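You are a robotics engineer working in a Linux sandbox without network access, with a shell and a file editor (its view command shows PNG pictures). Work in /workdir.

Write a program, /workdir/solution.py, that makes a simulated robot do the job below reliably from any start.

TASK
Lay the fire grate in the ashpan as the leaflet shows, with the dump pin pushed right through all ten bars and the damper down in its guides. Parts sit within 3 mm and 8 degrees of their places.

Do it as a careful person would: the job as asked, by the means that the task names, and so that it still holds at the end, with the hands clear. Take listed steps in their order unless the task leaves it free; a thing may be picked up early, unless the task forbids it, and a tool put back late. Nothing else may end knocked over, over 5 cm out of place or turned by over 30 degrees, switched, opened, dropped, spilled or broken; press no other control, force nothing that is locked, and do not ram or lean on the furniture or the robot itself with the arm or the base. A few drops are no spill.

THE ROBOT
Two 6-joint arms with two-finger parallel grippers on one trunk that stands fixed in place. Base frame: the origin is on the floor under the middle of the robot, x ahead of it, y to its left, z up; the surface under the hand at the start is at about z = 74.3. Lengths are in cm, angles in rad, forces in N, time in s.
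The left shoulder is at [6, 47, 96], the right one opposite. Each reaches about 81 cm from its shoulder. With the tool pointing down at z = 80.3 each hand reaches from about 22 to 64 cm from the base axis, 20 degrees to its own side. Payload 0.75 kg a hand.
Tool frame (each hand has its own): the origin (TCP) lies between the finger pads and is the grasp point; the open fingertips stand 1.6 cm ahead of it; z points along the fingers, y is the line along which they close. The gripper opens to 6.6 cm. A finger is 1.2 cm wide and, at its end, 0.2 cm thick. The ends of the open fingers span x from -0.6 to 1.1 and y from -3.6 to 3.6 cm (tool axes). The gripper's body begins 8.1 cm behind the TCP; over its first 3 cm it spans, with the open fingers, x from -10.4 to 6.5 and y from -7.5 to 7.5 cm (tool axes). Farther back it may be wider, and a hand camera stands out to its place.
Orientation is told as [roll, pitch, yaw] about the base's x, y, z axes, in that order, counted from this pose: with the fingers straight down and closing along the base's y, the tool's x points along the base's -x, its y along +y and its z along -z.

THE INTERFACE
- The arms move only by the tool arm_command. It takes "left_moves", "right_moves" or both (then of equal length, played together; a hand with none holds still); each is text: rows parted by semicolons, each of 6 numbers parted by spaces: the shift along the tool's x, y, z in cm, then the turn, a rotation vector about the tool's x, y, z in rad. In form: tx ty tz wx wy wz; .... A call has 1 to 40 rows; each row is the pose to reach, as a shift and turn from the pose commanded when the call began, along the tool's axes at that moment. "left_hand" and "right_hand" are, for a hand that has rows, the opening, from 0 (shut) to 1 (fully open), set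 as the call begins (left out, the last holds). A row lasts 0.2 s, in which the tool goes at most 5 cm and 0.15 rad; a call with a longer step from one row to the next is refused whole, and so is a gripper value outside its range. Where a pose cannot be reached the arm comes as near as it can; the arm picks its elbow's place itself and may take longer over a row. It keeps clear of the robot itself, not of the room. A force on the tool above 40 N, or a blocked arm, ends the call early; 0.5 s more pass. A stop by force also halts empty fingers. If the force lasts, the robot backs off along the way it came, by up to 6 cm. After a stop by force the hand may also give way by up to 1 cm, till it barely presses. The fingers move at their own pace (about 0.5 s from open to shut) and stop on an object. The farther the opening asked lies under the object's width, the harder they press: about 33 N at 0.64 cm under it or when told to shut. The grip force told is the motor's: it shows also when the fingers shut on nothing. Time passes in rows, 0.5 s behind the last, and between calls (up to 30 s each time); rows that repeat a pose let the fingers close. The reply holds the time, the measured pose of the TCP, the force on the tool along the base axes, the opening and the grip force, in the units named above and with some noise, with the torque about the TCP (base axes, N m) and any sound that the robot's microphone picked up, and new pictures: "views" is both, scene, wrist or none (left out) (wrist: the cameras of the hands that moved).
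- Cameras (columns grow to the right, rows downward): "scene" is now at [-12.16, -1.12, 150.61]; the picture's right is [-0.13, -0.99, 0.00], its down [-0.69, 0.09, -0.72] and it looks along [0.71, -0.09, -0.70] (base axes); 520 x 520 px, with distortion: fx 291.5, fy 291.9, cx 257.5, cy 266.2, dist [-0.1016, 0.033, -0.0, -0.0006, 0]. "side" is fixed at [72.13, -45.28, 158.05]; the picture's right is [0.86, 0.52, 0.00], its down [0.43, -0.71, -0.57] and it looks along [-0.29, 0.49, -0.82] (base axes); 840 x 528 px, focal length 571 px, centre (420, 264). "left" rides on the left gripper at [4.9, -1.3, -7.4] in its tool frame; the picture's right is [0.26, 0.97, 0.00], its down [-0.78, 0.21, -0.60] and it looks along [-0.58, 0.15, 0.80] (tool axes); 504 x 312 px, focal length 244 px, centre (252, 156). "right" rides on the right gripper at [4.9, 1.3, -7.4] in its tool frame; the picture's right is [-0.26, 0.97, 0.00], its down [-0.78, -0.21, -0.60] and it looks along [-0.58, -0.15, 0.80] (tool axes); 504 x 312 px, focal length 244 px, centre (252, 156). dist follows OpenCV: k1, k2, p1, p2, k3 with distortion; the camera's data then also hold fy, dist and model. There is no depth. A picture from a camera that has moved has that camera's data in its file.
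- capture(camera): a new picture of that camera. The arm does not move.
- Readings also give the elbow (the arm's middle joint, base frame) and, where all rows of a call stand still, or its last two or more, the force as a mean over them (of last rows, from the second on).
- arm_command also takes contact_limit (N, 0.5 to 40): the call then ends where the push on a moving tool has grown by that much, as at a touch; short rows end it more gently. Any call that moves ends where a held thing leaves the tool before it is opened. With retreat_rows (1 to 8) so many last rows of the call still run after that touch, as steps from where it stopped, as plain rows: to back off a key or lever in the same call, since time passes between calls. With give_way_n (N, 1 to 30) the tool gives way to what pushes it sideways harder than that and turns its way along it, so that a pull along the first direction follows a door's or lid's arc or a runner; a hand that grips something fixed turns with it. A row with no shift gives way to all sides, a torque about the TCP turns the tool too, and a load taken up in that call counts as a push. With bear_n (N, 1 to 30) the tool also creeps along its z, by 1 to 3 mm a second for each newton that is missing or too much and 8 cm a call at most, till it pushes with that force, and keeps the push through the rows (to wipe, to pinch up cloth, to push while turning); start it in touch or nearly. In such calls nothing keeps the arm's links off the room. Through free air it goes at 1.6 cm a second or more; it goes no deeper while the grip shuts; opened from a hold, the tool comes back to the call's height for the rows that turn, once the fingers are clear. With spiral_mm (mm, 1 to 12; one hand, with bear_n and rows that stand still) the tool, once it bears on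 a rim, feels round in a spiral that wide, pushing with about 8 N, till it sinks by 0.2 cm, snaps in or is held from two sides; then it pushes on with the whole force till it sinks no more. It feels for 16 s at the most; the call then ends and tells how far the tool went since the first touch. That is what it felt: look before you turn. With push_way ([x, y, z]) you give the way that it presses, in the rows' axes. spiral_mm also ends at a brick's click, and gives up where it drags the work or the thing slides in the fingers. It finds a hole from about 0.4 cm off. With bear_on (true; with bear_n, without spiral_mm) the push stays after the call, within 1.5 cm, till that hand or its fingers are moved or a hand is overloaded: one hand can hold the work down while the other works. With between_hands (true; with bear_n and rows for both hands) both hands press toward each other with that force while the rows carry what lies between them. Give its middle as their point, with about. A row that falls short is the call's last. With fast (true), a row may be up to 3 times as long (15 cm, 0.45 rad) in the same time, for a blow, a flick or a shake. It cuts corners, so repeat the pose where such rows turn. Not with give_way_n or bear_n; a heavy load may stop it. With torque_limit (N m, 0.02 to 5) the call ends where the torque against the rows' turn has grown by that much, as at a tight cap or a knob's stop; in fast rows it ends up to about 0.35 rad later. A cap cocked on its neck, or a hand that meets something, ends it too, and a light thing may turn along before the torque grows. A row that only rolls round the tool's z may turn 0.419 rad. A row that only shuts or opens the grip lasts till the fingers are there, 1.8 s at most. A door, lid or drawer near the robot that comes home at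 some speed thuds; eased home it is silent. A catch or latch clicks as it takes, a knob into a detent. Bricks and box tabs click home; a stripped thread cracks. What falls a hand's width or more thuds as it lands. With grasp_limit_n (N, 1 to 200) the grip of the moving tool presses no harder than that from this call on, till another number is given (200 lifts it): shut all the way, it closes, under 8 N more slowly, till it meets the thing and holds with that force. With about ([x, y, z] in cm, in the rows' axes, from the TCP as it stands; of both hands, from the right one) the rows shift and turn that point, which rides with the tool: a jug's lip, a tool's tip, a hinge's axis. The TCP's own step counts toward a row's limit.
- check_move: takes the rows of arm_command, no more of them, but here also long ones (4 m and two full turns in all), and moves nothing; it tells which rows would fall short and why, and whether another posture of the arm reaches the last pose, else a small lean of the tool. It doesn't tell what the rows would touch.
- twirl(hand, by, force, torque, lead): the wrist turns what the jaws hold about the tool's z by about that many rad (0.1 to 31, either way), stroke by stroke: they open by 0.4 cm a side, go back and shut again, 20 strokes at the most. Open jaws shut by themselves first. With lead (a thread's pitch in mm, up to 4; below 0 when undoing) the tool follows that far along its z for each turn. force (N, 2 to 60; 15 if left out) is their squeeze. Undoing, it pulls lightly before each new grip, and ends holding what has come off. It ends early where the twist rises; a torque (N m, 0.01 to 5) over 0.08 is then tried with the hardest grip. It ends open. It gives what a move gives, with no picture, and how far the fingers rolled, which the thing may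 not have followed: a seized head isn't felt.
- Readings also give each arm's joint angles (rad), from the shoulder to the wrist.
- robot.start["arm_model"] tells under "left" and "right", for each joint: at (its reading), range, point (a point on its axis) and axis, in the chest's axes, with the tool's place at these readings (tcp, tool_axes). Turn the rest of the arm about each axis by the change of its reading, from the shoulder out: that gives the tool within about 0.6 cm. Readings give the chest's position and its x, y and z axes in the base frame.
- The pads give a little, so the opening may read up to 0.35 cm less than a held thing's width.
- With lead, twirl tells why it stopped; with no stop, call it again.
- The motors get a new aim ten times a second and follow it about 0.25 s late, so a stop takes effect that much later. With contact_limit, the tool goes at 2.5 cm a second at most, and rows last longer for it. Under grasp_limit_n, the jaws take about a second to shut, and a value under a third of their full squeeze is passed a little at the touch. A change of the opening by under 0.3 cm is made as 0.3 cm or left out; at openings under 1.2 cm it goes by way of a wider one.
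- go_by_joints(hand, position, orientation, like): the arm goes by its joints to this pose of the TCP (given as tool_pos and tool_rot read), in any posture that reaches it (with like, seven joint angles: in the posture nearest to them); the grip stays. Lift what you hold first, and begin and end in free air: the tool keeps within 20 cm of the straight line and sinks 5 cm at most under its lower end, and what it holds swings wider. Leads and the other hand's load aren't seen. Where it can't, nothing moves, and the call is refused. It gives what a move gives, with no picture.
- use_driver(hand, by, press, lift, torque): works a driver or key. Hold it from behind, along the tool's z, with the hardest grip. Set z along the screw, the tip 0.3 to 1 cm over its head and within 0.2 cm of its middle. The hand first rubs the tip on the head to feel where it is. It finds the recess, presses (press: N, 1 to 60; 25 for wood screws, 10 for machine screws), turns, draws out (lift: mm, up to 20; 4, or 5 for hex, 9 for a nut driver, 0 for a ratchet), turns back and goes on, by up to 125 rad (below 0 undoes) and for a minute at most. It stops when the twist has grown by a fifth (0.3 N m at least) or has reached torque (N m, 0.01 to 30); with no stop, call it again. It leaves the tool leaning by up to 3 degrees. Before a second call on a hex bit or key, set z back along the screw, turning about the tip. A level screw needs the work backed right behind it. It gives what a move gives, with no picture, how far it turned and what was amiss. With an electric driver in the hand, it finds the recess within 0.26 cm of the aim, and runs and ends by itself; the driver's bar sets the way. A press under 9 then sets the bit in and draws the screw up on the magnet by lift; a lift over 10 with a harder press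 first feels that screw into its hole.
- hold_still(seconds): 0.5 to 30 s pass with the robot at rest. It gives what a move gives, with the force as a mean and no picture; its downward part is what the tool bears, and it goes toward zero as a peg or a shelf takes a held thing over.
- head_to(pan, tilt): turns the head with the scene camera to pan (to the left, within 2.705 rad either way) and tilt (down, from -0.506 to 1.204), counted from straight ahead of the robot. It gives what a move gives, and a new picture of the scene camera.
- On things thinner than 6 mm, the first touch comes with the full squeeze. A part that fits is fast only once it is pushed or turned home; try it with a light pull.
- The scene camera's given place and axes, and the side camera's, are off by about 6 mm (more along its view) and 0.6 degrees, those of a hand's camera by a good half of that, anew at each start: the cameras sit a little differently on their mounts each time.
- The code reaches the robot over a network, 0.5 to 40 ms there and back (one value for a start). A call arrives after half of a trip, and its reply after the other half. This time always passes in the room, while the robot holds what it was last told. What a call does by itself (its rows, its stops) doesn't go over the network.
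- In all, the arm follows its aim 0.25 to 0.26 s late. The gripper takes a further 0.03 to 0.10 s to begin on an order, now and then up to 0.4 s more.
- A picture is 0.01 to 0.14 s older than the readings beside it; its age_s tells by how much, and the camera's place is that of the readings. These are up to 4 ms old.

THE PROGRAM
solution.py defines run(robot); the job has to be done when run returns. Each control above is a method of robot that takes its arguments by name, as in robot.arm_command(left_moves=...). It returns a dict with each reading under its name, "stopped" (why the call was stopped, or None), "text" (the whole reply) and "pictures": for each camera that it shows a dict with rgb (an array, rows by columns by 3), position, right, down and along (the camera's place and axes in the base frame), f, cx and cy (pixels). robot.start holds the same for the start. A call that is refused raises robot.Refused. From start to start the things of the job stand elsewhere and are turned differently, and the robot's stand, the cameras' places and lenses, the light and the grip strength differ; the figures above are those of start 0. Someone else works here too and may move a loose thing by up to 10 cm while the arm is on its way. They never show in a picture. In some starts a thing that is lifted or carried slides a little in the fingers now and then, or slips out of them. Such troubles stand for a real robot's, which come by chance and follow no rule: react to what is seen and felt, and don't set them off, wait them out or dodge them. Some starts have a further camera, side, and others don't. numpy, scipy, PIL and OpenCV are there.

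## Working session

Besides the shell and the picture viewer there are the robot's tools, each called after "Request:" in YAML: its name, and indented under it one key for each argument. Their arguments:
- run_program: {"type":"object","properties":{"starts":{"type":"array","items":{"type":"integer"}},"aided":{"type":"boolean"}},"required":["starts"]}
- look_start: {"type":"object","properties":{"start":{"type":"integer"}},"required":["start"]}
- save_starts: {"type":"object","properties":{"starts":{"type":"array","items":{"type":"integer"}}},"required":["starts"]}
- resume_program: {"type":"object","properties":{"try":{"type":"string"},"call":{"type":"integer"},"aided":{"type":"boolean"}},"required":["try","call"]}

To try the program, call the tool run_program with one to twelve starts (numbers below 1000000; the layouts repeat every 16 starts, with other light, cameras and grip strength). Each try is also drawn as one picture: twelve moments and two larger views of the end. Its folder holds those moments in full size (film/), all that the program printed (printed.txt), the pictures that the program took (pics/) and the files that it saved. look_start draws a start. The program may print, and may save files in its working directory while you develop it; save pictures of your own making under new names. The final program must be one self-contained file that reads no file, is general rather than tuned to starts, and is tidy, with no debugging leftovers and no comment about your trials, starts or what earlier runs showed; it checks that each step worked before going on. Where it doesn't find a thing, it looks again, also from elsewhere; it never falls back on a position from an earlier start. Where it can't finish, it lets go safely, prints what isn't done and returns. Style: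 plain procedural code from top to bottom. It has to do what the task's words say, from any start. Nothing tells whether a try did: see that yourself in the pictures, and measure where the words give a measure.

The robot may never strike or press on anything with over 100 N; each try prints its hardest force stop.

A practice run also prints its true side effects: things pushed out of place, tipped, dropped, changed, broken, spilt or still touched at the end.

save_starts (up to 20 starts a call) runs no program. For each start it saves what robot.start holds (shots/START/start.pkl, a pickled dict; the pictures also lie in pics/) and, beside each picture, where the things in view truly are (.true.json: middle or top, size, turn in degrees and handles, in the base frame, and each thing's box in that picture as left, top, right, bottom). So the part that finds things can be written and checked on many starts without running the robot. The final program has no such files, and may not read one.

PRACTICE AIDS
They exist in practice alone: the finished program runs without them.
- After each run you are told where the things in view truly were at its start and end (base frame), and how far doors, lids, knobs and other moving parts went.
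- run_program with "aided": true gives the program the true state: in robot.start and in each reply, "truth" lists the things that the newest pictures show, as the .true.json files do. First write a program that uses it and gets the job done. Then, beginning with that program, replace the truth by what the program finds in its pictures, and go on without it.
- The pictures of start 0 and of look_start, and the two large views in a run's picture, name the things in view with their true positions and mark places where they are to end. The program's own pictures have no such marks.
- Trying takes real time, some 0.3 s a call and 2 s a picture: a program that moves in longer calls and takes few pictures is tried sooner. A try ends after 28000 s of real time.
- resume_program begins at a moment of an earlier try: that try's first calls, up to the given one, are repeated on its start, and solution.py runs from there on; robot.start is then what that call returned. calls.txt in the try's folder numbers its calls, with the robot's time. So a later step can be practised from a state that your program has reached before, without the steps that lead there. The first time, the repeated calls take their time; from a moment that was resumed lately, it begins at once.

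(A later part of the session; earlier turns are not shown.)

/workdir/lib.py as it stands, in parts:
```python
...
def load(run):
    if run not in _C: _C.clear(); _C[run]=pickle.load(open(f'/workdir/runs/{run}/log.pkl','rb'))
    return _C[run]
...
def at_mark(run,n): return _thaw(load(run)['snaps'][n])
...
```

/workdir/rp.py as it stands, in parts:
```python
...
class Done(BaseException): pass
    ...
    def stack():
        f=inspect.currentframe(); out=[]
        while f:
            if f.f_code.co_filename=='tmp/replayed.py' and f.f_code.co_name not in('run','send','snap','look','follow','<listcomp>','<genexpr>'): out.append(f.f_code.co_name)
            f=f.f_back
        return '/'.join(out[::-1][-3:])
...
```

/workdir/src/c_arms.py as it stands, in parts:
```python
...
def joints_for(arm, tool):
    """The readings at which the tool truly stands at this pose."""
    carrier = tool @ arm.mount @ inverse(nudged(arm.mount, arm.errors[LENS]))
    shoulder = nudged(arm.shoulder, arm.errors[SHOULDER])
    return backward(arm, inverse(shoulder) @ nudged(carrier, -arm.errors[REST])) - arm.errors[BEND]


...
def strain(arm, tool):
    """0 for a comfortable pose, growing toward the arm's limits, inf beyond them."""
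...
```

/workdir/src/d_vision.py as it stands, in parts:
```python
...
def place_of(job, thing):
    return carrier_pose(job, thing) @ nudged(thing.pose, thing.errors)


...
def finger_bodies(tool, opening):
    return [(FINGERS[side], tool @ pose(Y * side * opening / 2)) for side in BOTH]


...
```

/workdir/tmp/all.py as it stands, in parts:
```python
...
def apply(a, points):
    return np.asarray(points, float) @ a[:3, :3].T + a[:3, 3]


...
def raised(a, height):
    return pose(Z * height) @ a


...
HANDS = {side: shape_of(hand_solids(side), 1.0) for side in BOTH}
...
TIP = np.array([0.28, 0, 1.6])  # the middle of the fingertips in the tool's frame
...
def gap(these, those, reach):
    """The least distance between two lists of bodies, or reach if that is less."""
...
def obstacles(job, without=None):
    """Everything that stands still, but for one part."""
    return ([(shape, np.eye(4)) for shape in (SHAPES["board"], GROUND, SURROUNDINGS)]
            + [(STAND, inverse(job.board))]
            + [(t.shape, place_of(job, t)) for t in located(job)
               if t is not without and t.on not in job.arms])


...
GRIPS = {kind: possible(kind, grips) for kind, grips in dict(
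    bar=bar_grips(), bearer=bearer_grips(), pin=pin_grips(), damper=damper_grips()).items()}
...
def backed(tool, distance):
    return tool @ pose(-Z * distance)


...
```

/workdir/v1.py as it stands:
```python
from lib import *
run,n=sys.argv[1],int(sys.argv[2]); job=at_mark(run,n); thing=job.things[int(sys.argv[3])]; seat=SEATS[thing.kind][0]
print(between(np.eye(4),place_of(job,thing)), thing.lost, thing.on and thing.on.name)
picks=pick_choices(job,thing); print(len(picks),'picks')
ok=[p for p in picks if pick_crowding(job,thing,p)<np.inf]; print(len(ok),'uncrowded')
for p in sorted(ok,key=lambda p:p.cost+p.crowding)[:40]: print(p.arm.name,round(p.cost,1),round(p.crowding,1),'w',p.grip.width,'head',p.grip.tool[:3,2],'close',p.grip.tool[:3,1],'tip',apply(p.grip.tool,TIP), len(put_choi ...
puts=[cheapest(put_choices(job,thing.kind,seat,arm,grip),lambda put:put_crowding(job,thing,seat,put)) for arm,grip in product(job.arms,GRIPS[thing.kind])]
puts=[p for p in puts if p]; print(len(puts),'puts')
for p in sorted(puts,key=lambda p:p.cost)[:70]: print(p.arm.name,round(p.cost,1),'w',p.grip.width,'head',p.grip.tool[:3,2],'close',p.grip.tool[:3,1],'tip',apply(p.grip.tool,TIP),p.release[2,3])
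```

```bash
cd /workdir && sed -n 62,75p runs/023_start32/trace.txt | cut -c1-260; sed -n 117,138p runs/023_start32/trace.txt | cut -c1-260; python v1.py 023_start32 137 2 | head -30
```

```text
44 MARK stock cpu 31
45 l grasp/travel/go_to 20 tip [12.52 16.98  3.74] miss [-0.08 -0.31  0.3 ] [  6   2 -16  -7  15  13] o 2.23 t 123.4 
46 l lay/grasp/spot LOOK 46 #37  [ 0.02  0.06 -0.03] 2:75/164 8:98/61 9:100/57 10:100/37
47 l lay/grasp/glide 4 tip [12.49 15.88  2.67] miss [-0.   -0.01 -0.02] [  0  -5  13   6 -13  -9] o 2.23 t 125.5 
48 l lay/grasp/spot LOOK 48 #38  [ 0.03 -0.02  0.02] 2:74/185 8:98/55 9:97/49 10:91/23
49 l lay/grasp/glide 3 tip [12.57 15.25  1.35] miss [-0.07 -0.07  0.1 ] [ 2 -3  2 -1  1  3] o 2.23 t 127.4 
50 l assemble/lay/grasp open 0 -> 0.58 force 23.5
51 EVENT arm_command stopped in row 9 (left hand): the held thing left the tool; the commanded pose is now the measured one None
51 l lay/lift/glide 7 tip [12.53 15.1   5.43] miss [ 0.02  0.08 -0.07] [-1  3 -5 -3  5  5] o 0.0 t 131.5 ('STOP', [])
52 r free_arm/park/go_to 13 tip [-19.24 -39.86  25.17] miss [-0.05  0.12 -0.21] [ 0  9  0  6  2 -2] o 6.6 t 135.1 
54 l take_stock/free_arm/glide 10 tip [12.36 15.23  9.98] miss [ 0.14 -0.12  0.4 ] [ 0 -3 -6  4  0 -5] o 0.0 t 138.8 
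55 l free_arm/park/go_to 19 tip [-19.39  40.14  25.75] miss [ 0.    0.11 -0.75] [-3 27  6 -1  0 -3] o 0.0 t 143.6 
56 MARK search bearer 2 cpu 33
57 l look_at/travel/go_to 18 tip [ 2.93  9.46 14.73] miss [ 0.14 -0.15  0.11] [ -1   7 -16   3   6  -5] o 6.58 t 149.0 
96 MARK stock cpu 57
98 r lay/park/go_to 23 tip [-19.32 -39.85  24.97] miss [ 0.03  0.1  -0.02] [ 8  7 -5 -5  4  9] o 4.86 t 236.2 
99 l grasp/travel/go_to 8 tip [12.37 16.47  3.57] miss [ 0.2  -0.16  0.65] [ 1 -9 -2  2 -2  2] o 2.23 t 238.7 
100 l lay/grasp/spot LOOK 100 #57  [ 0.03 -0.01 -0.01] 2:76/169 8:100/59 9:98/57 10:100/27
101 l lay/grasp/glide 3 tip [12.78 15.7   2.8 ] miss [-0.2   0.09 -0.07] [ 0 -6 14  2 -3 -9] o 2.23 t 240.6 
102 l lay/grasp/settle 1 tip [12.61 15.67  2.79] miss [-0.03  0.09 -0.01] [-1 -2  4  0  0  5] o 2.23 t 241.8 
103 l lay/grasp/spot LOOK 103 #58  [ 0.01  0.02 -0.02] 2:82/182 8:100/55 9:98/51
104 l lay/grasp/glide 3 tip [12.49 15.41  1.31] miss [ 0.08 -0.1   0.12] [ 2  1 -6 -3  1  5] o 2.23 t 243.6 
105 l lay/grasp/settle 1 tip [12.77 15.2   1.17] miss [-0.19  0.09  0.18] [-1 -7  7  4  7 -3] o 2.23 t 244.8 
106 l lay/grasp/settle 2 tip [12.35 15.35  1.29] miss [ 0.25 -0.05  0.06] [-1  1 -2  3 -9 -2] o 2.23 t 246.2 
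107 l lay/grasp/settle 1 tip [12.62 15.35  1.46] miss [-0.03 -0.04 -0.09] [ 1  0  4  1 -5 -2] o 2.23 t 247.3 
108 l assemble/lay/grasp open 0 -> 0.58 force 23.3
109 l lay/lift/glide 7 tip [12.5  15.32  4.94] miss [ 0.12 -0.12  0.49] [ 1 -8  1  2 -2 -3] o 0.58 t 251.2 
110 l lift/holding/spot LOOK 110 #59  [ 0.01  0.01 -0.04] 0:91/84 2:76/192 8:100/62 9:92/41
110       held bearer 2 at [12.52  13.793  5.411 -0.024  0.027 -3.139] change [ 0.     0.004 -0.034 -0.007  0.01  -0.001] 
110 MARK bearer 2 lifted cpu 59
111 EVENT arm_command stopped in row 4 (left hand): the held thing left the tool; the commanded pose is now the measured one None
111 l carry/travel/go_to 17 tip [12.43 15.18  8.67] miss [-16.46 -13.67  -0.12] [ 381 -235  450  -33 -330  309] o 0.0 t 253.1 ('STOP', [])
113 l take_stock/free_arm/glide 10 tip [12.59 15.1  13.57] miss [-0.15  0.07  0.15] [  0 -15  24   2 -10  -9] o 0.0 t 256.8 
115 l free_arm/park/go_to 24 tip [-19.37  40.23  25.17] miss [ 0.08  0.04 -0.18] [-4 11 -2  1  1 -7] o 0.0 t 263.9 
116 MARK search bearer 2 cpu 59
117 l look_at/travel/go_to 18 tip [ 2.78  9.59 14.65] miss [ 0.22 -0.07  0.19] [ -3  11 -27   3  17  -4] o 6.58 t 269.3 
[15.481 13.768  0.301 -0.002  1.516  0.001] True None
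14 picks
0 uncrowded
190 puts
left 0.8 w 4.02 head [-0.5    0.    -0.866] close [ 0. -1.  0.] tip [ 0.   -3.32  0.9 ] 0.15
left 0.8 w 4.02 head [ 0.5    0.    -0.866] close [0. 1. 0.] tip [0.   3.32 0.9 ] 0.15
left 0.8 w 4.02 head [ 0.5    0.    -0.866] close [ 0. -1.  0.] tip [0.   3.32 0.9 ] 0.15
left 0.8 w 4.02 head [-0.5    0.    -0.866] close [0. 1. 0.] tip [ 0.   -3.32  0.9 ] 0.15
left 0.8 w 4.02 head [-0.5    0.    -0.866] close [ 0. -1.  0.] tip [ 0.   -1.66  0.9 ] 0.15
left 0.8 w 4.02 head [ 0.5    0.    -0.866] close [ 0. -1.  0.] tip [0.   1.66 0.9 ] 0.15
left 0.8 w 4.02 head [-0.5    0.    -0.866] close [0. 1. 0.] tip [ 0.   -1.66  0.9 ] 0.15
left 0.8 w 4.02 head [ 0.5    0.    -0.866] close [0. 1. 0.] tip [0.   1.66 0.9 ] 0.15
right 0.8 w 4.02 head [ 0.5    0.    -0.866] close [ 0. -1.  0.] tip [ 0.   -3.32  0.9 ] 0.15
right 0.8 w 4.02 head [-0.5    0.    -0.866] close [0. 1. 0.] tip [0.   3.32 0.9 ] 0.15
right 0.8 w 4.02 head [ 0.5    0.    -0.866] close [0. 1. 0.] tip [ 0.   -3.32  0.9 ] 0.15
right 0.8 w 4.02 head [-0.5    0.    -0.866] close [ 0. -1.  0.] tip [0.   3.32 0.9 ] 0.15
left 0.8 w 4.02 head [-0.616  0.    -0.788] close [ 0. -1.  0.] tip [ 0.   -3.32  1.05] 0.15
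left 0.8 w 4.02 head [ 0.616  0.    -0.788] close [0. 1. 0.] tip [0.   3.32 1.05] 0.15
left 0.8 w 4.02 head [-0.616  0.    -0.788] close [0. 1. 0.] tip [ 0.   -3.32  1.05] 0.15
left 0.8 w 4.02 head [ 0.616  0.    -0.788] close [ 0. -1.  0.] tip [0.   3.32 1.05] 0.15
right 0.8 w 4.02 head [-0.707  0.    -0.707] close [0. 1. 0.] tip [0.   1.66 1.05] 0.15
left 0.8 w 4.02 head [-0.707  0.    -0.707] close [0. 1. 0.] tip [0.   1.66 1.05] 0.15
right 0.8 w 4.02 head [ 0.707  0.    -0.707] close [ 0. -1.  0.] tip [ 0.   -1.66  1.05] 0.15
left 0.8 w 4.02 head [ 0.707  0.    -0.707] close [ 0. -1.  0.] tip [ 0.   -1.66  1.05] 0.15
right 0.8 w 4.02 head [ 0.707  0.    -0.707] close [ 0. -1.  0.] tip [0.   0.   1.05] 0.15
left 0.8 w 4.02 head [ 0.707  0.    -0.707] close [ 0. -1.  0.] tip [0.   0.   1.05] 0.15
right 0.8 w 4.02 head [-0.707  0.    -0.707] close [0. 1. 0.] tip [0.   0.   1.05] 0.15
left 0.8 w 4.02 head [-0.707  0.    -0.707] close [0. 1. 0.] tip [0.   0.   1.05] 0.15
left 0.8 w 4.02 head [-0.707  0.    -0.707] close [0. 1. 0.] tip [ 0.   -1.66  1.05] 0.15
left 0.8 w 4.02 head [ 0.707  0.    -0.707] close [ 0. -1.  0.] tip [0.   1.66 1.05] 0.15
```

View /workdir/runs/023_start32/film.png

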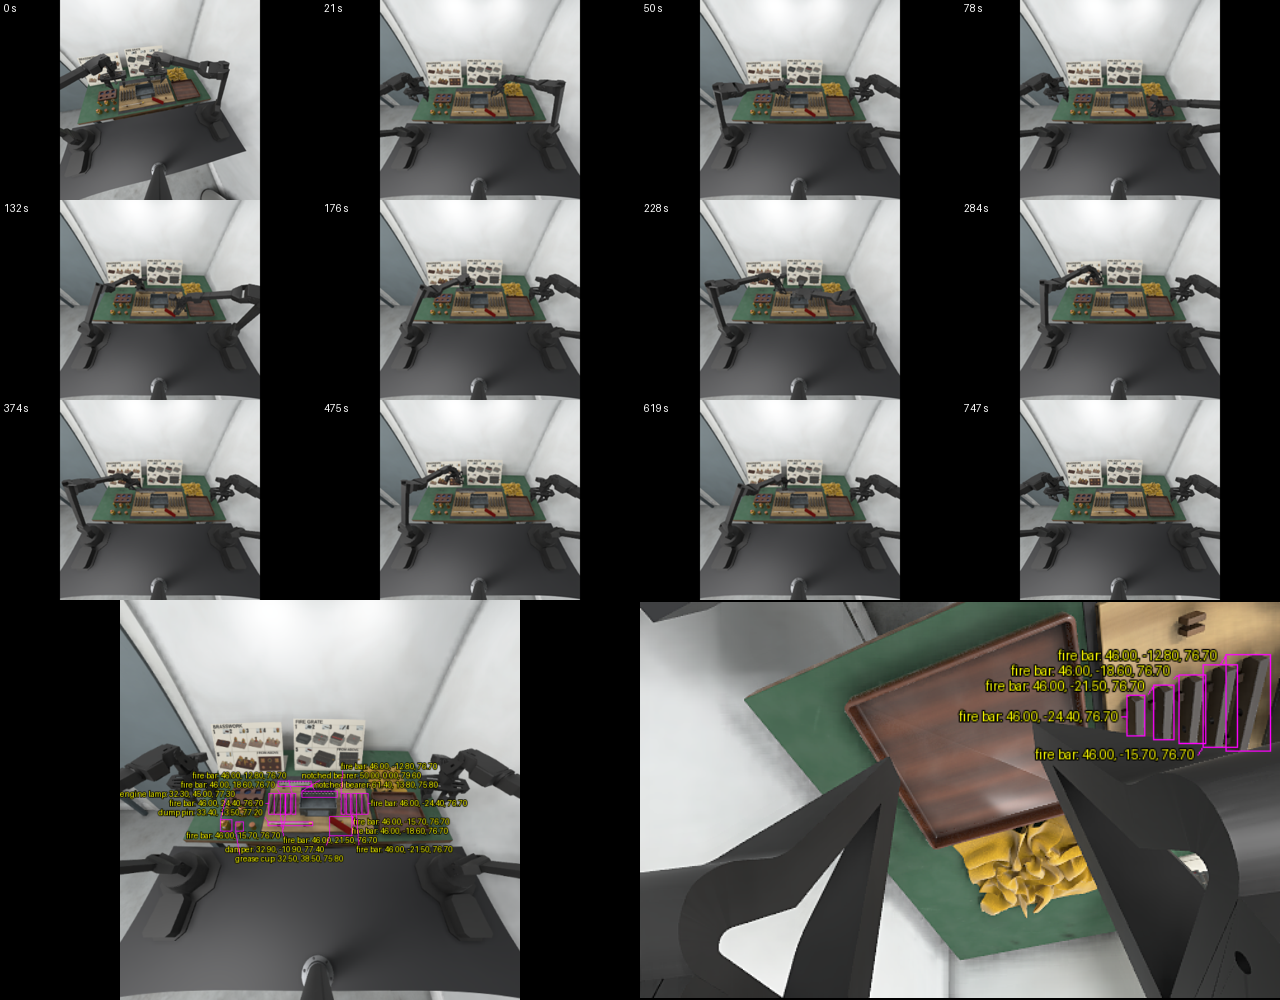

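```bash
cd /workdir && cat > x1.py <<'E'
from lib import *
job=at_mark('023_start32',137); thing=job.things[2]; thing.lost=False
place=place_of(job,thing)
print(place)
names=['board','ground','surr','stand']
for arm,grip in product(job.arms,GRIPS['bearer']):
    tool=place@grip.tool
    if tool[2,2]<-0.45 and arm.name=='left':
        s=[strain(arm,t) for t in (tool,backed(tool,3),raised(tool,4))]
        around=obstacles(job,thing)
        tools=[backed(tool,b) for b in (grip.short,1,2,3)]
        f=[round(gap([b for t in tools for b in finger_bodies(t,grip.opening)],[o],0.35),2) for o in around[:4]]
        h=[round(gap([(HANDS[arm.side],t) for t in tools],[o],1.5),2) for o in around[:4]]
        print(grip.width,tool[:3,2],tool[:3,0],apply(tool,TIP),np.round(s,1),joints_for(arm,tool),f,h)
E
python x1.py | cut -c1-230 | awk 'NR<5 || NR%2==0' | head -50; python - <<'E'
import json,glob
for s in (0,3,4,7):
    f=sorted(glob.glob(f'/workdir/shots/{s}/**/*scene*.true.json',recursive=True))[0]
    d=json.load(open(f))
    L=d if isinstance(d,list) else d.get('things',d)
    print(s)
    for t in L:
        if t['name'] not in('fire bar',): print('  ',t['name'],t.get('centre') or t.get('top'),t.get('size'),t.get('turn'))
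E
```

```text
[[ 0.055 -0.002  0.999 15.481]
 [-0.001  1.     0.002 13.768]
 [-0.999 -0.001  0.055  0.301]
 [ 0.     0.     0.     1.   ]]
4.02 [-0.837 -0.002 -0.547] [-0.547 -0.     0.837] [16.385 10.45   0.353] [inf inf inf] [0.449 1.475 0.202 0.557 2.306 0.589] [np.float64(0.35), np.float64(0.35), np.float64(-5.19), 0.35] [1.5, np.float64(1.5), np.float64(-8.45), 
4.02 [-0.837 -0.002 -0.547] [-0.547 -0.     0.837] [16.382 12.11   0.351] [inf inf inf] [0.431 1.476 0.202 0.539 2.314 0.567] [np.float64(0.35), np.float64(0.35), np.float64(-5.19), 0.35] [1.5, np.float64(1.5), np.float64(-8.45), 
4.02 [-0.837 -0.002 -0.547] [-0.547 -0.     0.837] [16.38 13.77  0.35] [inf inf inf] [0.413 1.477 0.202 0.521 2.322 0.544] [np.float64(0.35), np.float64(0.35), np.float64(-5.19), 0.35] [1.5, np.float64(1.5), np.float64(-8.45), 1.5
4.02 [-0.837 -0.002 -0.547] [-0.547 -0.     0.837] [16.377 15.43   0.349] [inf inf inf] [0.394 1.478 0.202 0.503 2.33  0.52 ] [np.float64(0.35), np.float64(0.35), np.float64(-5.18), 0.35] [1.5, np.float64(1.5), np.float64(-8.44), 
4.02 [-0.837 -0.002 -0.547] [-0.547 -0.     0.837] [16.374 17.09   0.348] [inf inf inf] [0.375 1.479 0.202 0.483 2.338 0.495] [np.float64(0.35), np.float64(0.35), np.float64(-5.18), 0.35] [1.5, np.float64(1.5), np.float64(-8.44), 
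4.02 [-0.572 -0.002 -0.821] [-0.821 -0.001  0.572] [16.535 10.45   0.361] [inf inf inf] [0.48  1.405 0.202 0.331 2.04  0.5  ] [np.float64(0.35), np.float64(0.35), np.float64(-2.62), 0.35] [np.float64(1.5), 1.5, np.float64(-8.47), 
4.02 [-0.667 -0.002 -0.745] [-0.745 -0.001  0.667] [16.535 10.45   0.361] [inf inf inf] [0.468 1.425 0.202 0.396 2.128 0.518] [np.float64(0.35), np.float64(0.35), np.float64(-3.65), 0.35] [1.5, np.float64(1.5), np.float64(-8.5), 1
4.02 [-0.753 -0.002 -0.658] [-0.658 -0.001  0.753] [16.535 10.45   0.361] [inf inf inf] [0.458 1.447 0.202 0.467 2.213 0.545] [np.float64(0.35), np.float64(0.35), np.float64(-4.53), 0.35] [1.5, np.float64(1.5), np.float64(-8.49), 
4.02 [-0.572 -0.002 -0.821] [-0.821 -0.001  0.572] [16.532 12.11   0.359] [inf inf inf] [0.461 1.405 0.202 0.32  2.046 0.479] [np.float64(0.35), np.float64(0.35), np.float64(-2.61), 0.35] [np.float64(1.5), 1.5, np.float64(-8.47), 
4.02 [-0.667 -0.002 -0.745] [-0.745 -0.001  0.667] [16.532 12.11   0.359] [inf inf inf] [0.45  1.425 0.202 0.384 2.134 0.497] [np.float64(0.35), np.float64(0.35), np.float64(-3.65), 0.35] [1.5, np.float64(1.5), np.float64(-8.5), 1
4.02 [-0.753 -0.002 -0.658] [-0.658 -0.001  0.753] [16.532 12.11   0.359] [inf inf inf] [0.44  1.448 0.202 0.452 2.22  0.524] [np.float64(0.35), np.float64(0.35), np.float64(-4.53), 0.35] [1.5, np.float64(1.5), np.float64(-8.49), 
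4.02 [-0.572 -0.002 -0.821] [-0.821 -0.001  0.572] [16.529 13.77   0.358] [inf inf inf] [0.442 1.405 0.202 0.309 2.051 0.458] [np.float64(0.35), np.float64(0.35), np.float64(-2.61), 0.35] [np.float64(1.5), 1.5, np.float64(-8.47), 
4.02 [-0.667 -0.002 -0.745] [-0.745 -0.001  0.667] [16.529 13.77   0.358] [inf inf inf] [0.431 1.426 0.202 0.371 2.141 0.475] [np.float64(0.35), np.float64(0.35), np.float64(-3.64), 0.35] [1.5, np.float64(1.5), np.float64(-8.49), 
4.02 [-0.753 -0.002 -0.658] [-0.658 -0.001  0.753] [16.529 13.77   0.358] [inf inf inf] [0.421 1.449 0.202 0.437 2.227 0.501] [np.float64(0.35), np.float64(0.35), np.float64(-4.53), 0.35] [1.5, np.float64(1.5), np.float64(-8.49), 
4.02 [-0.572 -0.002 -0.821] [-0.821 -0.001  0.572] [16.527 15.43   0.357] [inf inf inf] [0.422 1.406 0.202 0.298 2.056 0.436] [np.float64(0.35), np.float64(0.35), np.float64(-2.61), 0.35] [np.float64(1.5), 1.5, np.float64(-8.47), 
4.02 [-0.667 -0.002 -0.745] [-0.745 -0.001  0.667] [16.527 15.43   0.357] [inf inf inf] [0.411 1.426 0.202 0.357 2.147 0.453] [np.float64(0.35), np.float64(0.35), np.float64(-3.64), 0.35] [1.5, np.float64(1.5), np.float64(-8.49), 
4.02 [-0.753 -0.002 -0.658] [-0.658 -0.001  0.753] [16.527 15.43   0.357] [inf inf inf] [0.402 1.449 0.202 0.421 2.234 0.478] [np.float64(0.35), np.float64(0.35), np.float64(-4.52), 0.35] [1.5, np.float64(1.5), np.float64(-8.49), 
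4.02 [-0.572 -0.002 -0.821] [-0.821 -0.001  0.572] [16.524 17.09   0.356] [inf inf inf] [0.402 1.406 0.202 0.287 2.061 0.413] [np.float64(0.35), np.float64(0.35), np.float64(-2.61), 0.35] [np.float64(1.5), 1.5, np.float64(-8.48), 
4.02 [-0.667 -0.002 -0.745] [-0.745 -0.001  0.667] [16.524 17.09   0.356] [inf inf inf] [0.391 1.427 0.202 0.343 2.153 0.43 ] [np.float64(0.35), np.float64(0.35), np.float64(-3.64), 0.35] [1.5, np.float64(1.5), np.float64(-8.49), 
4.02 [-0.753 -0.002 -0.658] [-0.658 -0.001  0.753] [16.524 17.09   0.356] [inf inf inf] [0.382 1.45  0.202 0.404 2.241 0.455] [np.float64(0.35), np.float64(0.35), np.float64(-4.52), 0.35] [1.5, np.float64(1.5), np.float64(-8.5), 1
3.8 [ 0.054 -0.174 -0.983] [ 0.008  0.985 -0.174] [15.506 10.448 -0.046] [inf inf inf] [ 0.542  1.36   0.202  0.146  1.42  -1.096] [np.float64(0.12), 0.35, np.float64(0.35), 0.35] [1.5, 1.5, np.float64(0.12), 1.5]
3.8 [ 0.055 -0.001 -0.999] [-0.002  1.    -0.001] [15.506 10.448 -0.046] [inf inf inf] [ 0.591  1.356  0.202 -0.006  1.515 -1.035] [np.float64(0.21), 0.35, np.float64(0.35), 0.35] [1.5, 1.5, np.float64(0.14), 1.5]
3.8 [ 0.054  0.173 -0.983] [-0.011  0.985  0.173] [15.506 10.448 -0.046] [inf inf inf] [ 0.636  1.362  0.202 -0.148  1.615 -0.991] [np.float64(0.12), 0.35, np.float64(0.35), 0.35] [1.5, 1.5, np.float64(0.1), 1.5]
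3.8 [ 0.054 -0.174 -0.983] [ 0.008  0.985 -0.174] [15.503 12.108 -0.047] [inf inf inf] [ 0.519  1.36   0.202  0.149  1.423 -1.119] [np.float64(0.12), 0.35, np.float64(0.35), 0.35] [1.5, 1.5, np.float64(0.12), 1.5]
3.8 [ 0.055 -0.001 -0.999] [-0.002  1.    -0.001] [15.503 12.108 -0.047] [inf inf inf] [ 0.569  1.356  0.202 -0.005  1.515 -1.056] [np.float64(0.21), 0.35, np.float64(0.35), 0.35] [1.5, 1.5, np.float64(0.14), 1.5]
3.8 [ 0.054  0.173 -0.983] [-0.011  0.985  0.173] [15.503 12.108 -0.047] [inf inf inf] [ 0.616  1.362  0.202 -0.149  1.612 -1.011] [np.float64(0.12), 0.35, np.float64(0.35), 0.35] [1.5, 1.5, np.float64(0.1), 1.5]
3.8 [ 0.054 -0.174 -0.983] [ 0.008  0.985 -0.174] [15.5   13.768 -0.049] [inf inf inf] [ 0.496  1.36   0.202  0.152  1.426 -1.142] [np.float64(0.12), 0.35, np.float64(0.35), 0.35] [1.5, 1.5, np.float64(0.12), 1.5]
3.8 [ 0.055 -0.001 -0.999] [-0.002  1.    -0.001] [15.5   13.768 -0.049] [inf inf inf] [ 0.548  1.355  0.202 -0.004  1.515 -1.078] [np.float64(0.21), 0.35, np.float64(0.35), 0.35] [1.5, 1.5, np.float64(0.14), 1.5]
3.8 [ 0.054  0.173 -0.983] [-0.011  0.985  0.173] [15.5   13.768 -0.049] [inf inf inf] [ 0.596  1.362  0.202 -0.15   1.609 -1.031] [np.float64(0.12), 0.35, np.float64(0.35), 0.35] [1.5, 1.5, np.float64(0.1), 1.5]
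3.8 [ 0.054 -0.174 -0.983] [ 0.008  0.985 -0.174] [15.497 15.428 -0.05 ] [inf inf inf] [ 0.472  1.359  0.202  0.155  1.429 -1.166] [np.float64(0.12), 0.35, np.float64(0.35), 0.35] [1.5, 1.5, np.float64(0.12), 1.5]
3.8 [ 0.055 -0.001 -0.999] [-0.002  1.    -0.001] [15.497 15.428 -0.05 ] [inf inf inf] [ 0.525  1.355  0.202 -0.003  1.514 -1.1  ] [np.float64(0.21), 0.35, np.float64(0.35), 0.35] [1.5, 1.5, np.float64(0.15), 1.5]
3.8 [ 0.054  0.173 -0.983] [-0.011  0.985  0.173] [15.497 15.428 -0.05 ] [inf inf inf] [ 0.575  1.361  0.202 -0.151  1.605 -1.052] [np.float64(0.12), 0.35, np.float64(0.35), 0.35] [1.5, 1.5, np.float64(0.11), 1.5]
3.8 [ 0.054 -0.174 -0.983] [ 0.008  0.985 -0.174] [15.495 17.088 -0.051] [inf 2.4 inf] [ 0.447  1.228  0.467  0.162  1.3   -1.209] [np.float64(0.11), 0.35, np.float64(0.35), 0.35] [1.5, 1.5, np.float64(0.13), 1.5]
3.8 [ 0.055 -0.001 -0.999] [-0.002  1.    -0.001] [15.495 17.088 -0.051] [inf inf inf] [ 0.502  1.355  0.202 -0.002  1.514 -1.124] [np.float64(0.21), 0.35, np.float64(0.35), 0.35] [1.5, 1.5, np.float64(0.15), 1.5]
3.8 [ 0.054  0.173 -0.983] [-0.011  0.985  0.173] [15.495 17.088 -0.051] [inf inf inf] [ 0.553  1.361  0.202 -0.152  1.602 -1.074] [np.float64(0.12), 0.35, np.float64(0.35), 0.35] [1.5, 1.5, np.float64(0.11), 1.5]
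3.8 [ 0.044 -0.616 -0.786] [ 0.032  0.788 -0.615] [15.495 10.448  0.153] [inf 0.9 1.6] [ 0.401  1.205  0.646  0.705  1.036 -1.518] [np.float64(0.02), np.float64(0.35), np.float64(0.35), 0.35] [np.float64(1.5), 1.5, np.float64(-0.0
3.8 [ 0.051 -0.407 -0.912] [ 0.021  0.913 -0.407] [15.495 10.448  0.153] [inf inf inf] [ 0.47   1.38   0.202  0.381  1.304 -1.213] [np.float64(0.17), 0.35, np.float64(0.35), 0.35] [1.5, 1.5, np.float64(0.06), 1.5]
3.8 [ 0.049  0.406 -0.912] [-0.024  0.914  0.405] [15.495 10.448  0.153] [inf inf inf] [ 0.692  1.382  0.202 -0.335  1.76  -0.958] [np.float64(0.18), np.float64(0.35), np.float64(0.35), 0.35] [1.5, 1.5, np.float64(0.03), 1.5]
3.8 [ 0.042  0.615 -0.787] [-0.035  0.788  0.614] [15.495 10.448  0.153] [inf inf inf] [ 0.738  1.419  0.202 -0.515  1.9   -0.954] [np.float64(-0.09), np.float64(0.35), np.float64(0.35), 0.35] [np.float64(1.5), 1.5, np.float64(-0.
3.8 [ 0.044 -0.616 -0.786] [ 0.032  0.788 -0.615] [15.492 12.108  0.152] [1.3 0.5 1.1] [ 0.375  1.163  0.733  0.724  1.018 -1.573] [np.float64(0.02), np.float64(0.35), np.float64(0.35), 0.35] [np.float64(1.5), 1.5, np.float64(-0.0
3.8 [ 0.051 -0.407 -0.912] [ 0.021  0.913 -0.407] [15.492 12.108  0.152] [inf  2. inf] [ 0.446  1.253  0.459  0.401  1.192 -1.286] [np.float64(0.17), 0.35, np.float64(0.35), 0.35] [1.5, 1.5, np.float64(0.06), 1.5]
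3.8 [ 0.049  0.406 -0.912] [-0.024  0.914  0.405] [15.492 12.108  0.152] [inf inf inf] [ 0.674  1.382  0.202 -0.339  1.754 -0.976] [np.float64(0.17), np.float64(0.35), np.float64(0.35), 0.35] [1.5, 1.5, np.float64(0.03), 1.5]
3.8 [ 0.042  0.615 -0.787] [-0.035  0.788  0.614] [15.492 12.108  0.152] [inf inf inf] [ 0.721  1.42   0.202 -0.521  1.891 -0.969] [np.float64(0.02), np.float64(0.35), np.float64(0.35), 0.35] [np.float64(1.5), 1.5, np.float64(-0.0
3.8 [ 0.044 -0.616 -0.786] [ 0.032  0.788 -0.615] [15.489 13.768  0.151] [0.7 0.2 0.7] [ 0.348  1.128  0.804  0.741  1.006 -1.622] [np.float64(0.02), np.float64(0.35), np.float64(0.35), 0.35] [np.float64(1.5), 1.5, np.float64(-0.0
3.8 [ 0.051 -0.407 -0.912] [ 0.021  0.913 -0.407] [15.489 13.768  0.151] [2.3 1.4 2. ] [ 0.421  1.182  0.602  0.416  1.134 -1.34 ] [np.float64(0.17), 0.35, np.float64(0.35), 0.35] [1.5, 1.5, np.float64(0.06), 1.5]
3.8 [ 0.049  0.406 -0.912] [-0.024  0.914  0.405] [15.489 13.768  0.151] [inf inf inf] [ 0.655  1.382  0.202 -0.342  1.747 -0.994] [np.float64(0.17), np.float64(0.35), np.float64(0.35), 0.35] [1.5, 1.5, np.float64(0.04), 1.5]
0
   notched bearer [58.5, 13.5, 77.4] [19.0, 0.6, 3.8] None
   notched bearer [58.5, -13.5, 77.4] [19.0, 0.6, 3.8] None
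   damper [32.9, -10.9, 77.4] [12.0, 2.4, 4.4] None
   dump pin [33.4, 13.5, 77.2] [1.6, 1.6, 21.8] None
   ashpan [45.6, 0.0, 79.0] [18.0, 14.2, 7.0] None
   grate kit board [46.0, 0.0, 75.9] [54.0, 32.0, 3.2] None
3
   notched bearer [63.5, 8.5, 77.4] [19.0, 0.6, 3.8] None
   notched bearer [63.5, -18.5, 77.4] [19.0, 0.6, 3.8] None
   damper [38.0, -15.4, 77.4] [12.0, 2.4, 4.4] None
   dump pin [38.4, 8.5, 77.2] [1.6, 1.6, 21.8] None
   grease cup [37.5, 26.5, 75.8] [2.9, 2.9, 3.6] None
   safety valve [45.5, 26.5, 76.9] [3.8, 3.8, 5.8] None
4
   notched bearer [68.5, 18.5, 77.4] [19.0, 0.6, 3.8] None
   notched bearer [68.5, -8.5, 77.4] [19.0, 0.6, 3.8] None
   damper [37.5, -2.6, 75.1] [12.0, 2.4, 4.4] None
   dump pin [43.4, 18.5, 77.2] [1.6, 1.6, 21.8] None
   grease cup [42.5, 36.5, 75.8] [2.9, 2.9, 3.6] None
   safety valve [50.5, 36.5, 76.9] [3.8, 3.8, 5.8] None
7
   notched bearer [58.5, 18.5, 77.4] [19.0, 0.6, 3.8] None
   notched bearer [58.5, -8.5, 77.4] [19.0, 0.6, 3.8] None
   damper [32.4, -3.1, 76.3] [12.0, 2.4, 4.4] None
   dump pin [33.4, 18.5, 77.2] [1.6, 1.6, 21.8] None
   ashpan [45.6, 5.0, 79.0] [18.0, 14.2, 7.0] None
   safety valve [40.5, 36.5, 76.9] [3.8, 3.8, 5.8] None
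```

```bash
cd /workdir && for d in runs/01[5-9]* runs/02*; do n=$(grep -c "left the tool" $d/trace.txt 2>/dev/null); if [ "${n:-0}" -gt 0 ]; then echo "== $d"; grep -A1 "left the tool" $d/trace.txt | grep -v "^--" | sed 's/; the commanded.*//; s/EVENT arm_command stopped//' | cut -c1-70 | paste - - ; fi; done 2>/dev/null | cut -c1-170
```

```text
== runs/016_start13
434  in row 4 (right hand): the held thing left the tool	434 r lower_in/travel/go_to 12 tip [-11.6  -12.41  10.76] miss [ 2.22 
== runs/018_start2
411  in row 7 (right hand): the held thing left the tool	411 r lay/lift/glide 7 tip [ -0.36 -15.67   4.48] miss [ 0.22 -0.01  0
761  in row 7 (right hand): the held thing left the tool	761 r lay/lift/glide 7 tip [ -0.29 -21.58   4.93] miss [0.2  0.04 0.52
== runs/019_start2
316  in row 6 (left hand): the held thing left the tool	316 l lay/lift/glide 7 tip [-1.04 21.5   4.21] miss [ 0.08 -0.07  1.22
== runs/020_start2
81  in row 5 (left hand): the held thing left the tool	81 l lay/lift/glide 7 tip [13.01 15.03  6.11] miss [-0.23  0.18  1.03]
545  in row 9 (left hand): the held thing left the tool	545 l lower_in/steer/glide 7 tip [-8.17  0.19  2.76] miss [-0.37 -0.04
== runs/022_start2
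122  in row 7 (right hand): the held thing left the tool	122 r lay/lift/glide 7 tip [  0.03 -12.68   4.92] miss [ 0.2  -0.06  0
== runs/023_start32
51  in row 9 (left hand): the held thing left the tool	51 l lay/lift/glide 7 tip [12.53 15.1   5.43] miss [ 0.02  0.08 -0.07]
111  in row 4 (left hand): the held thing left the tool	111 l carry/travel/go_to 17 tip [12.43 15.18  8.67] miss [-16.46 -13.6
== runs/023_start43
700  in row 2 (right hand): the held thing left the tool	700 l hand_over/grasp/glide 3 tip [-4.41  5.32 13.42] miss [ 0.04 -0.7
```

View /workdir/start0/pics/000_side.png

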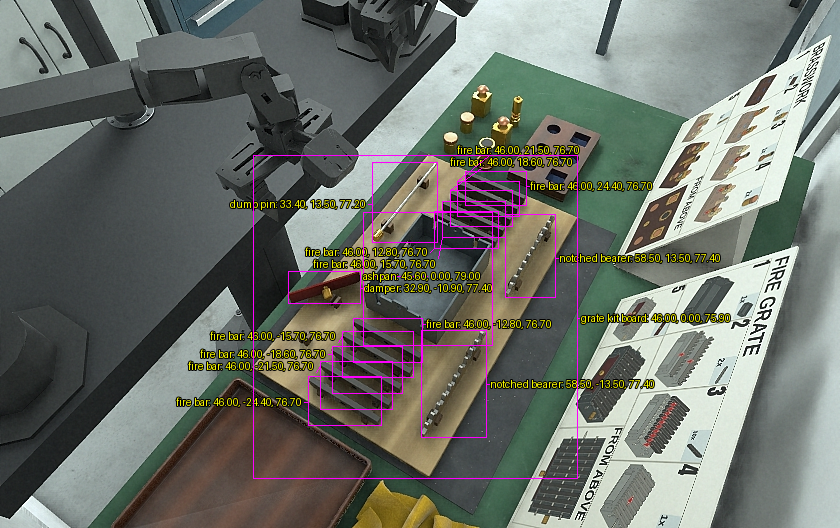

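```bash
cd /workdir && cat > x2.py <<'E'
import json,numpy as np,cv2
np.set_printoptions(precision=1,suppress=True)
def cam(n):
    d=json.load(open(f'start0/pics/000_{n}.json')); return d
S=cam('side'); C=cam('scene'); print({k:v for k,v in S.items()})
im=cv2.imread('shots/0/pics/000_scene.png'); cv2.imwrite('tmp/m.png',cv2.resize(im[90:290,100:400],None,fx=4,fy=4,interpolation=cv2.INTER_CUBIC))
def ray(d,u,v):
    p=np.array([[[u,v]]],float); K=np.array([[d['f'],0,d['cx']],[0,d.get('fy',d['f']),d['cy']],[0,0,1]])
    x,y=cv2.undistortPoints(p,K,np.array(d.get('dist',[0]*5),float))[0,0]
    return np.array(d['position']),x*np.array(d['right'])+y*np.array(d['down'])+np.array(d['along'])
for u,v in ((619,250),(686,120),(620,298),(497,526)):
    o,r=ray(S,u,v); print(o+r*(74-o[2])/r[2]-(46,0,75.5))
E
python x2.py
```

```text
{'position': [72.13, -45.28, 158.05], 'right': [0.8565, 0.5161, 0.0], 'down': [0.4252, -0.7057, -0.5667], 'along': [-0.2925, 0.4854, -0.8239], 'f': 570.6, 'cx': 420.0, 'cy': 264.0, 'age_s': 0.039}
[25.7 25.6 -1.5]
[26.1 66.3 -1.5]
[29.4 15.9 -1.5]
[ 27.6 -27.4  -1.5]
```

View /workdir/tmp/m.png

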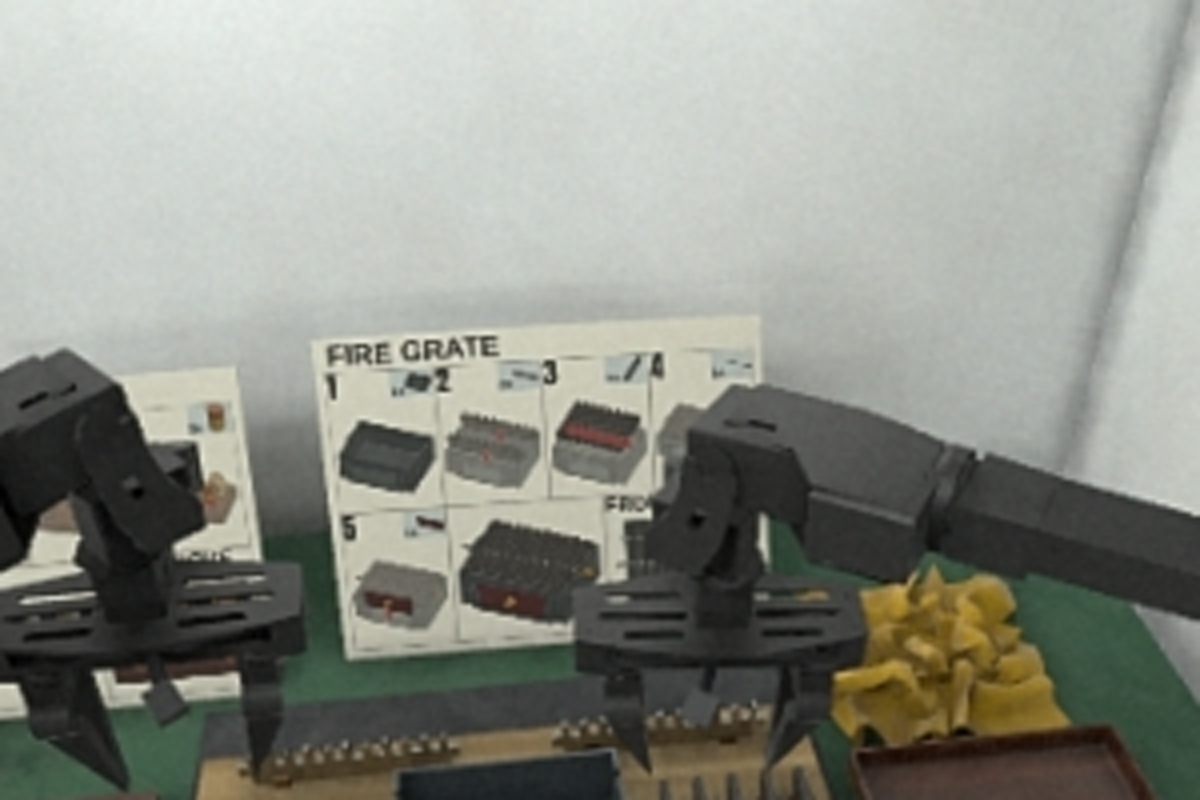

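```bash
cd /workdir && cat >> x2.py <<'E'
for (u,v),y in (((768,171),25.6),((830,37),66.3),((797,247),15.9)):
    o,r=ray(S,u,v); print('top',o+r*(y-o[1])/r[1]-(46,0,75.5))
BOARD={0:(46,0),2:(46,-5),3:(51,-5),4:(56,5),7:(46,5),11:(51,-5),12:(46,5),9:(46,0)}
ims=[]
for s,(bx,by) in BOARD.items():
    d=json.load(open(f'shots/{s}/pics/000_scene.json')); im=cv2.imread(f'shots/{s}/pics/000_scene.png')
    xs,ys=np.arange(45,-25,-0.25),np.arange(70,-70,-0.25)
    P=np.stack([*np.meshgrid(xs+bx,ys+by,indexing='ij'),np.full((len(xs),len(ys)),74.0)],2).reshape(-1,3)
    A=np.array([d['right'],d['down'],d['along']]); K=np.array([[d['f'],0,d['cx']],[0,d.get('fy',d['f']),d['cy']],[0,0,1]])
    px=cv2.projectPoints((P-d['position'])@A.T,np.zeros(3),np.zeros(3),K,np.array(d.get('dist',[0]*5),float))[0]
    o=cv2.remap(im,px.reshape(len(xs),len(ys),2).astype(np.float32),None,cv2.INTER_CUBIC)
    for x in (25,): cv2.line(o,(0,int((45-x)*4)),(560,int((45-x)*4)),(0,0,255),1)
    cv2.putText(o,str(s),(5,20),0,0.7,(0,0,255),2); ims.append(o)
cv2.imwrite('tmp/m.png',np.vstack([np.hstack(ims[i:i+2]) for i in range(0,8,2)]))
E
python x2.py | tail -3
```

```text
top [38.6 25.6 25.9]
top [41.2 66.3 23.8]
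top [45.  15.9 24.3]
```

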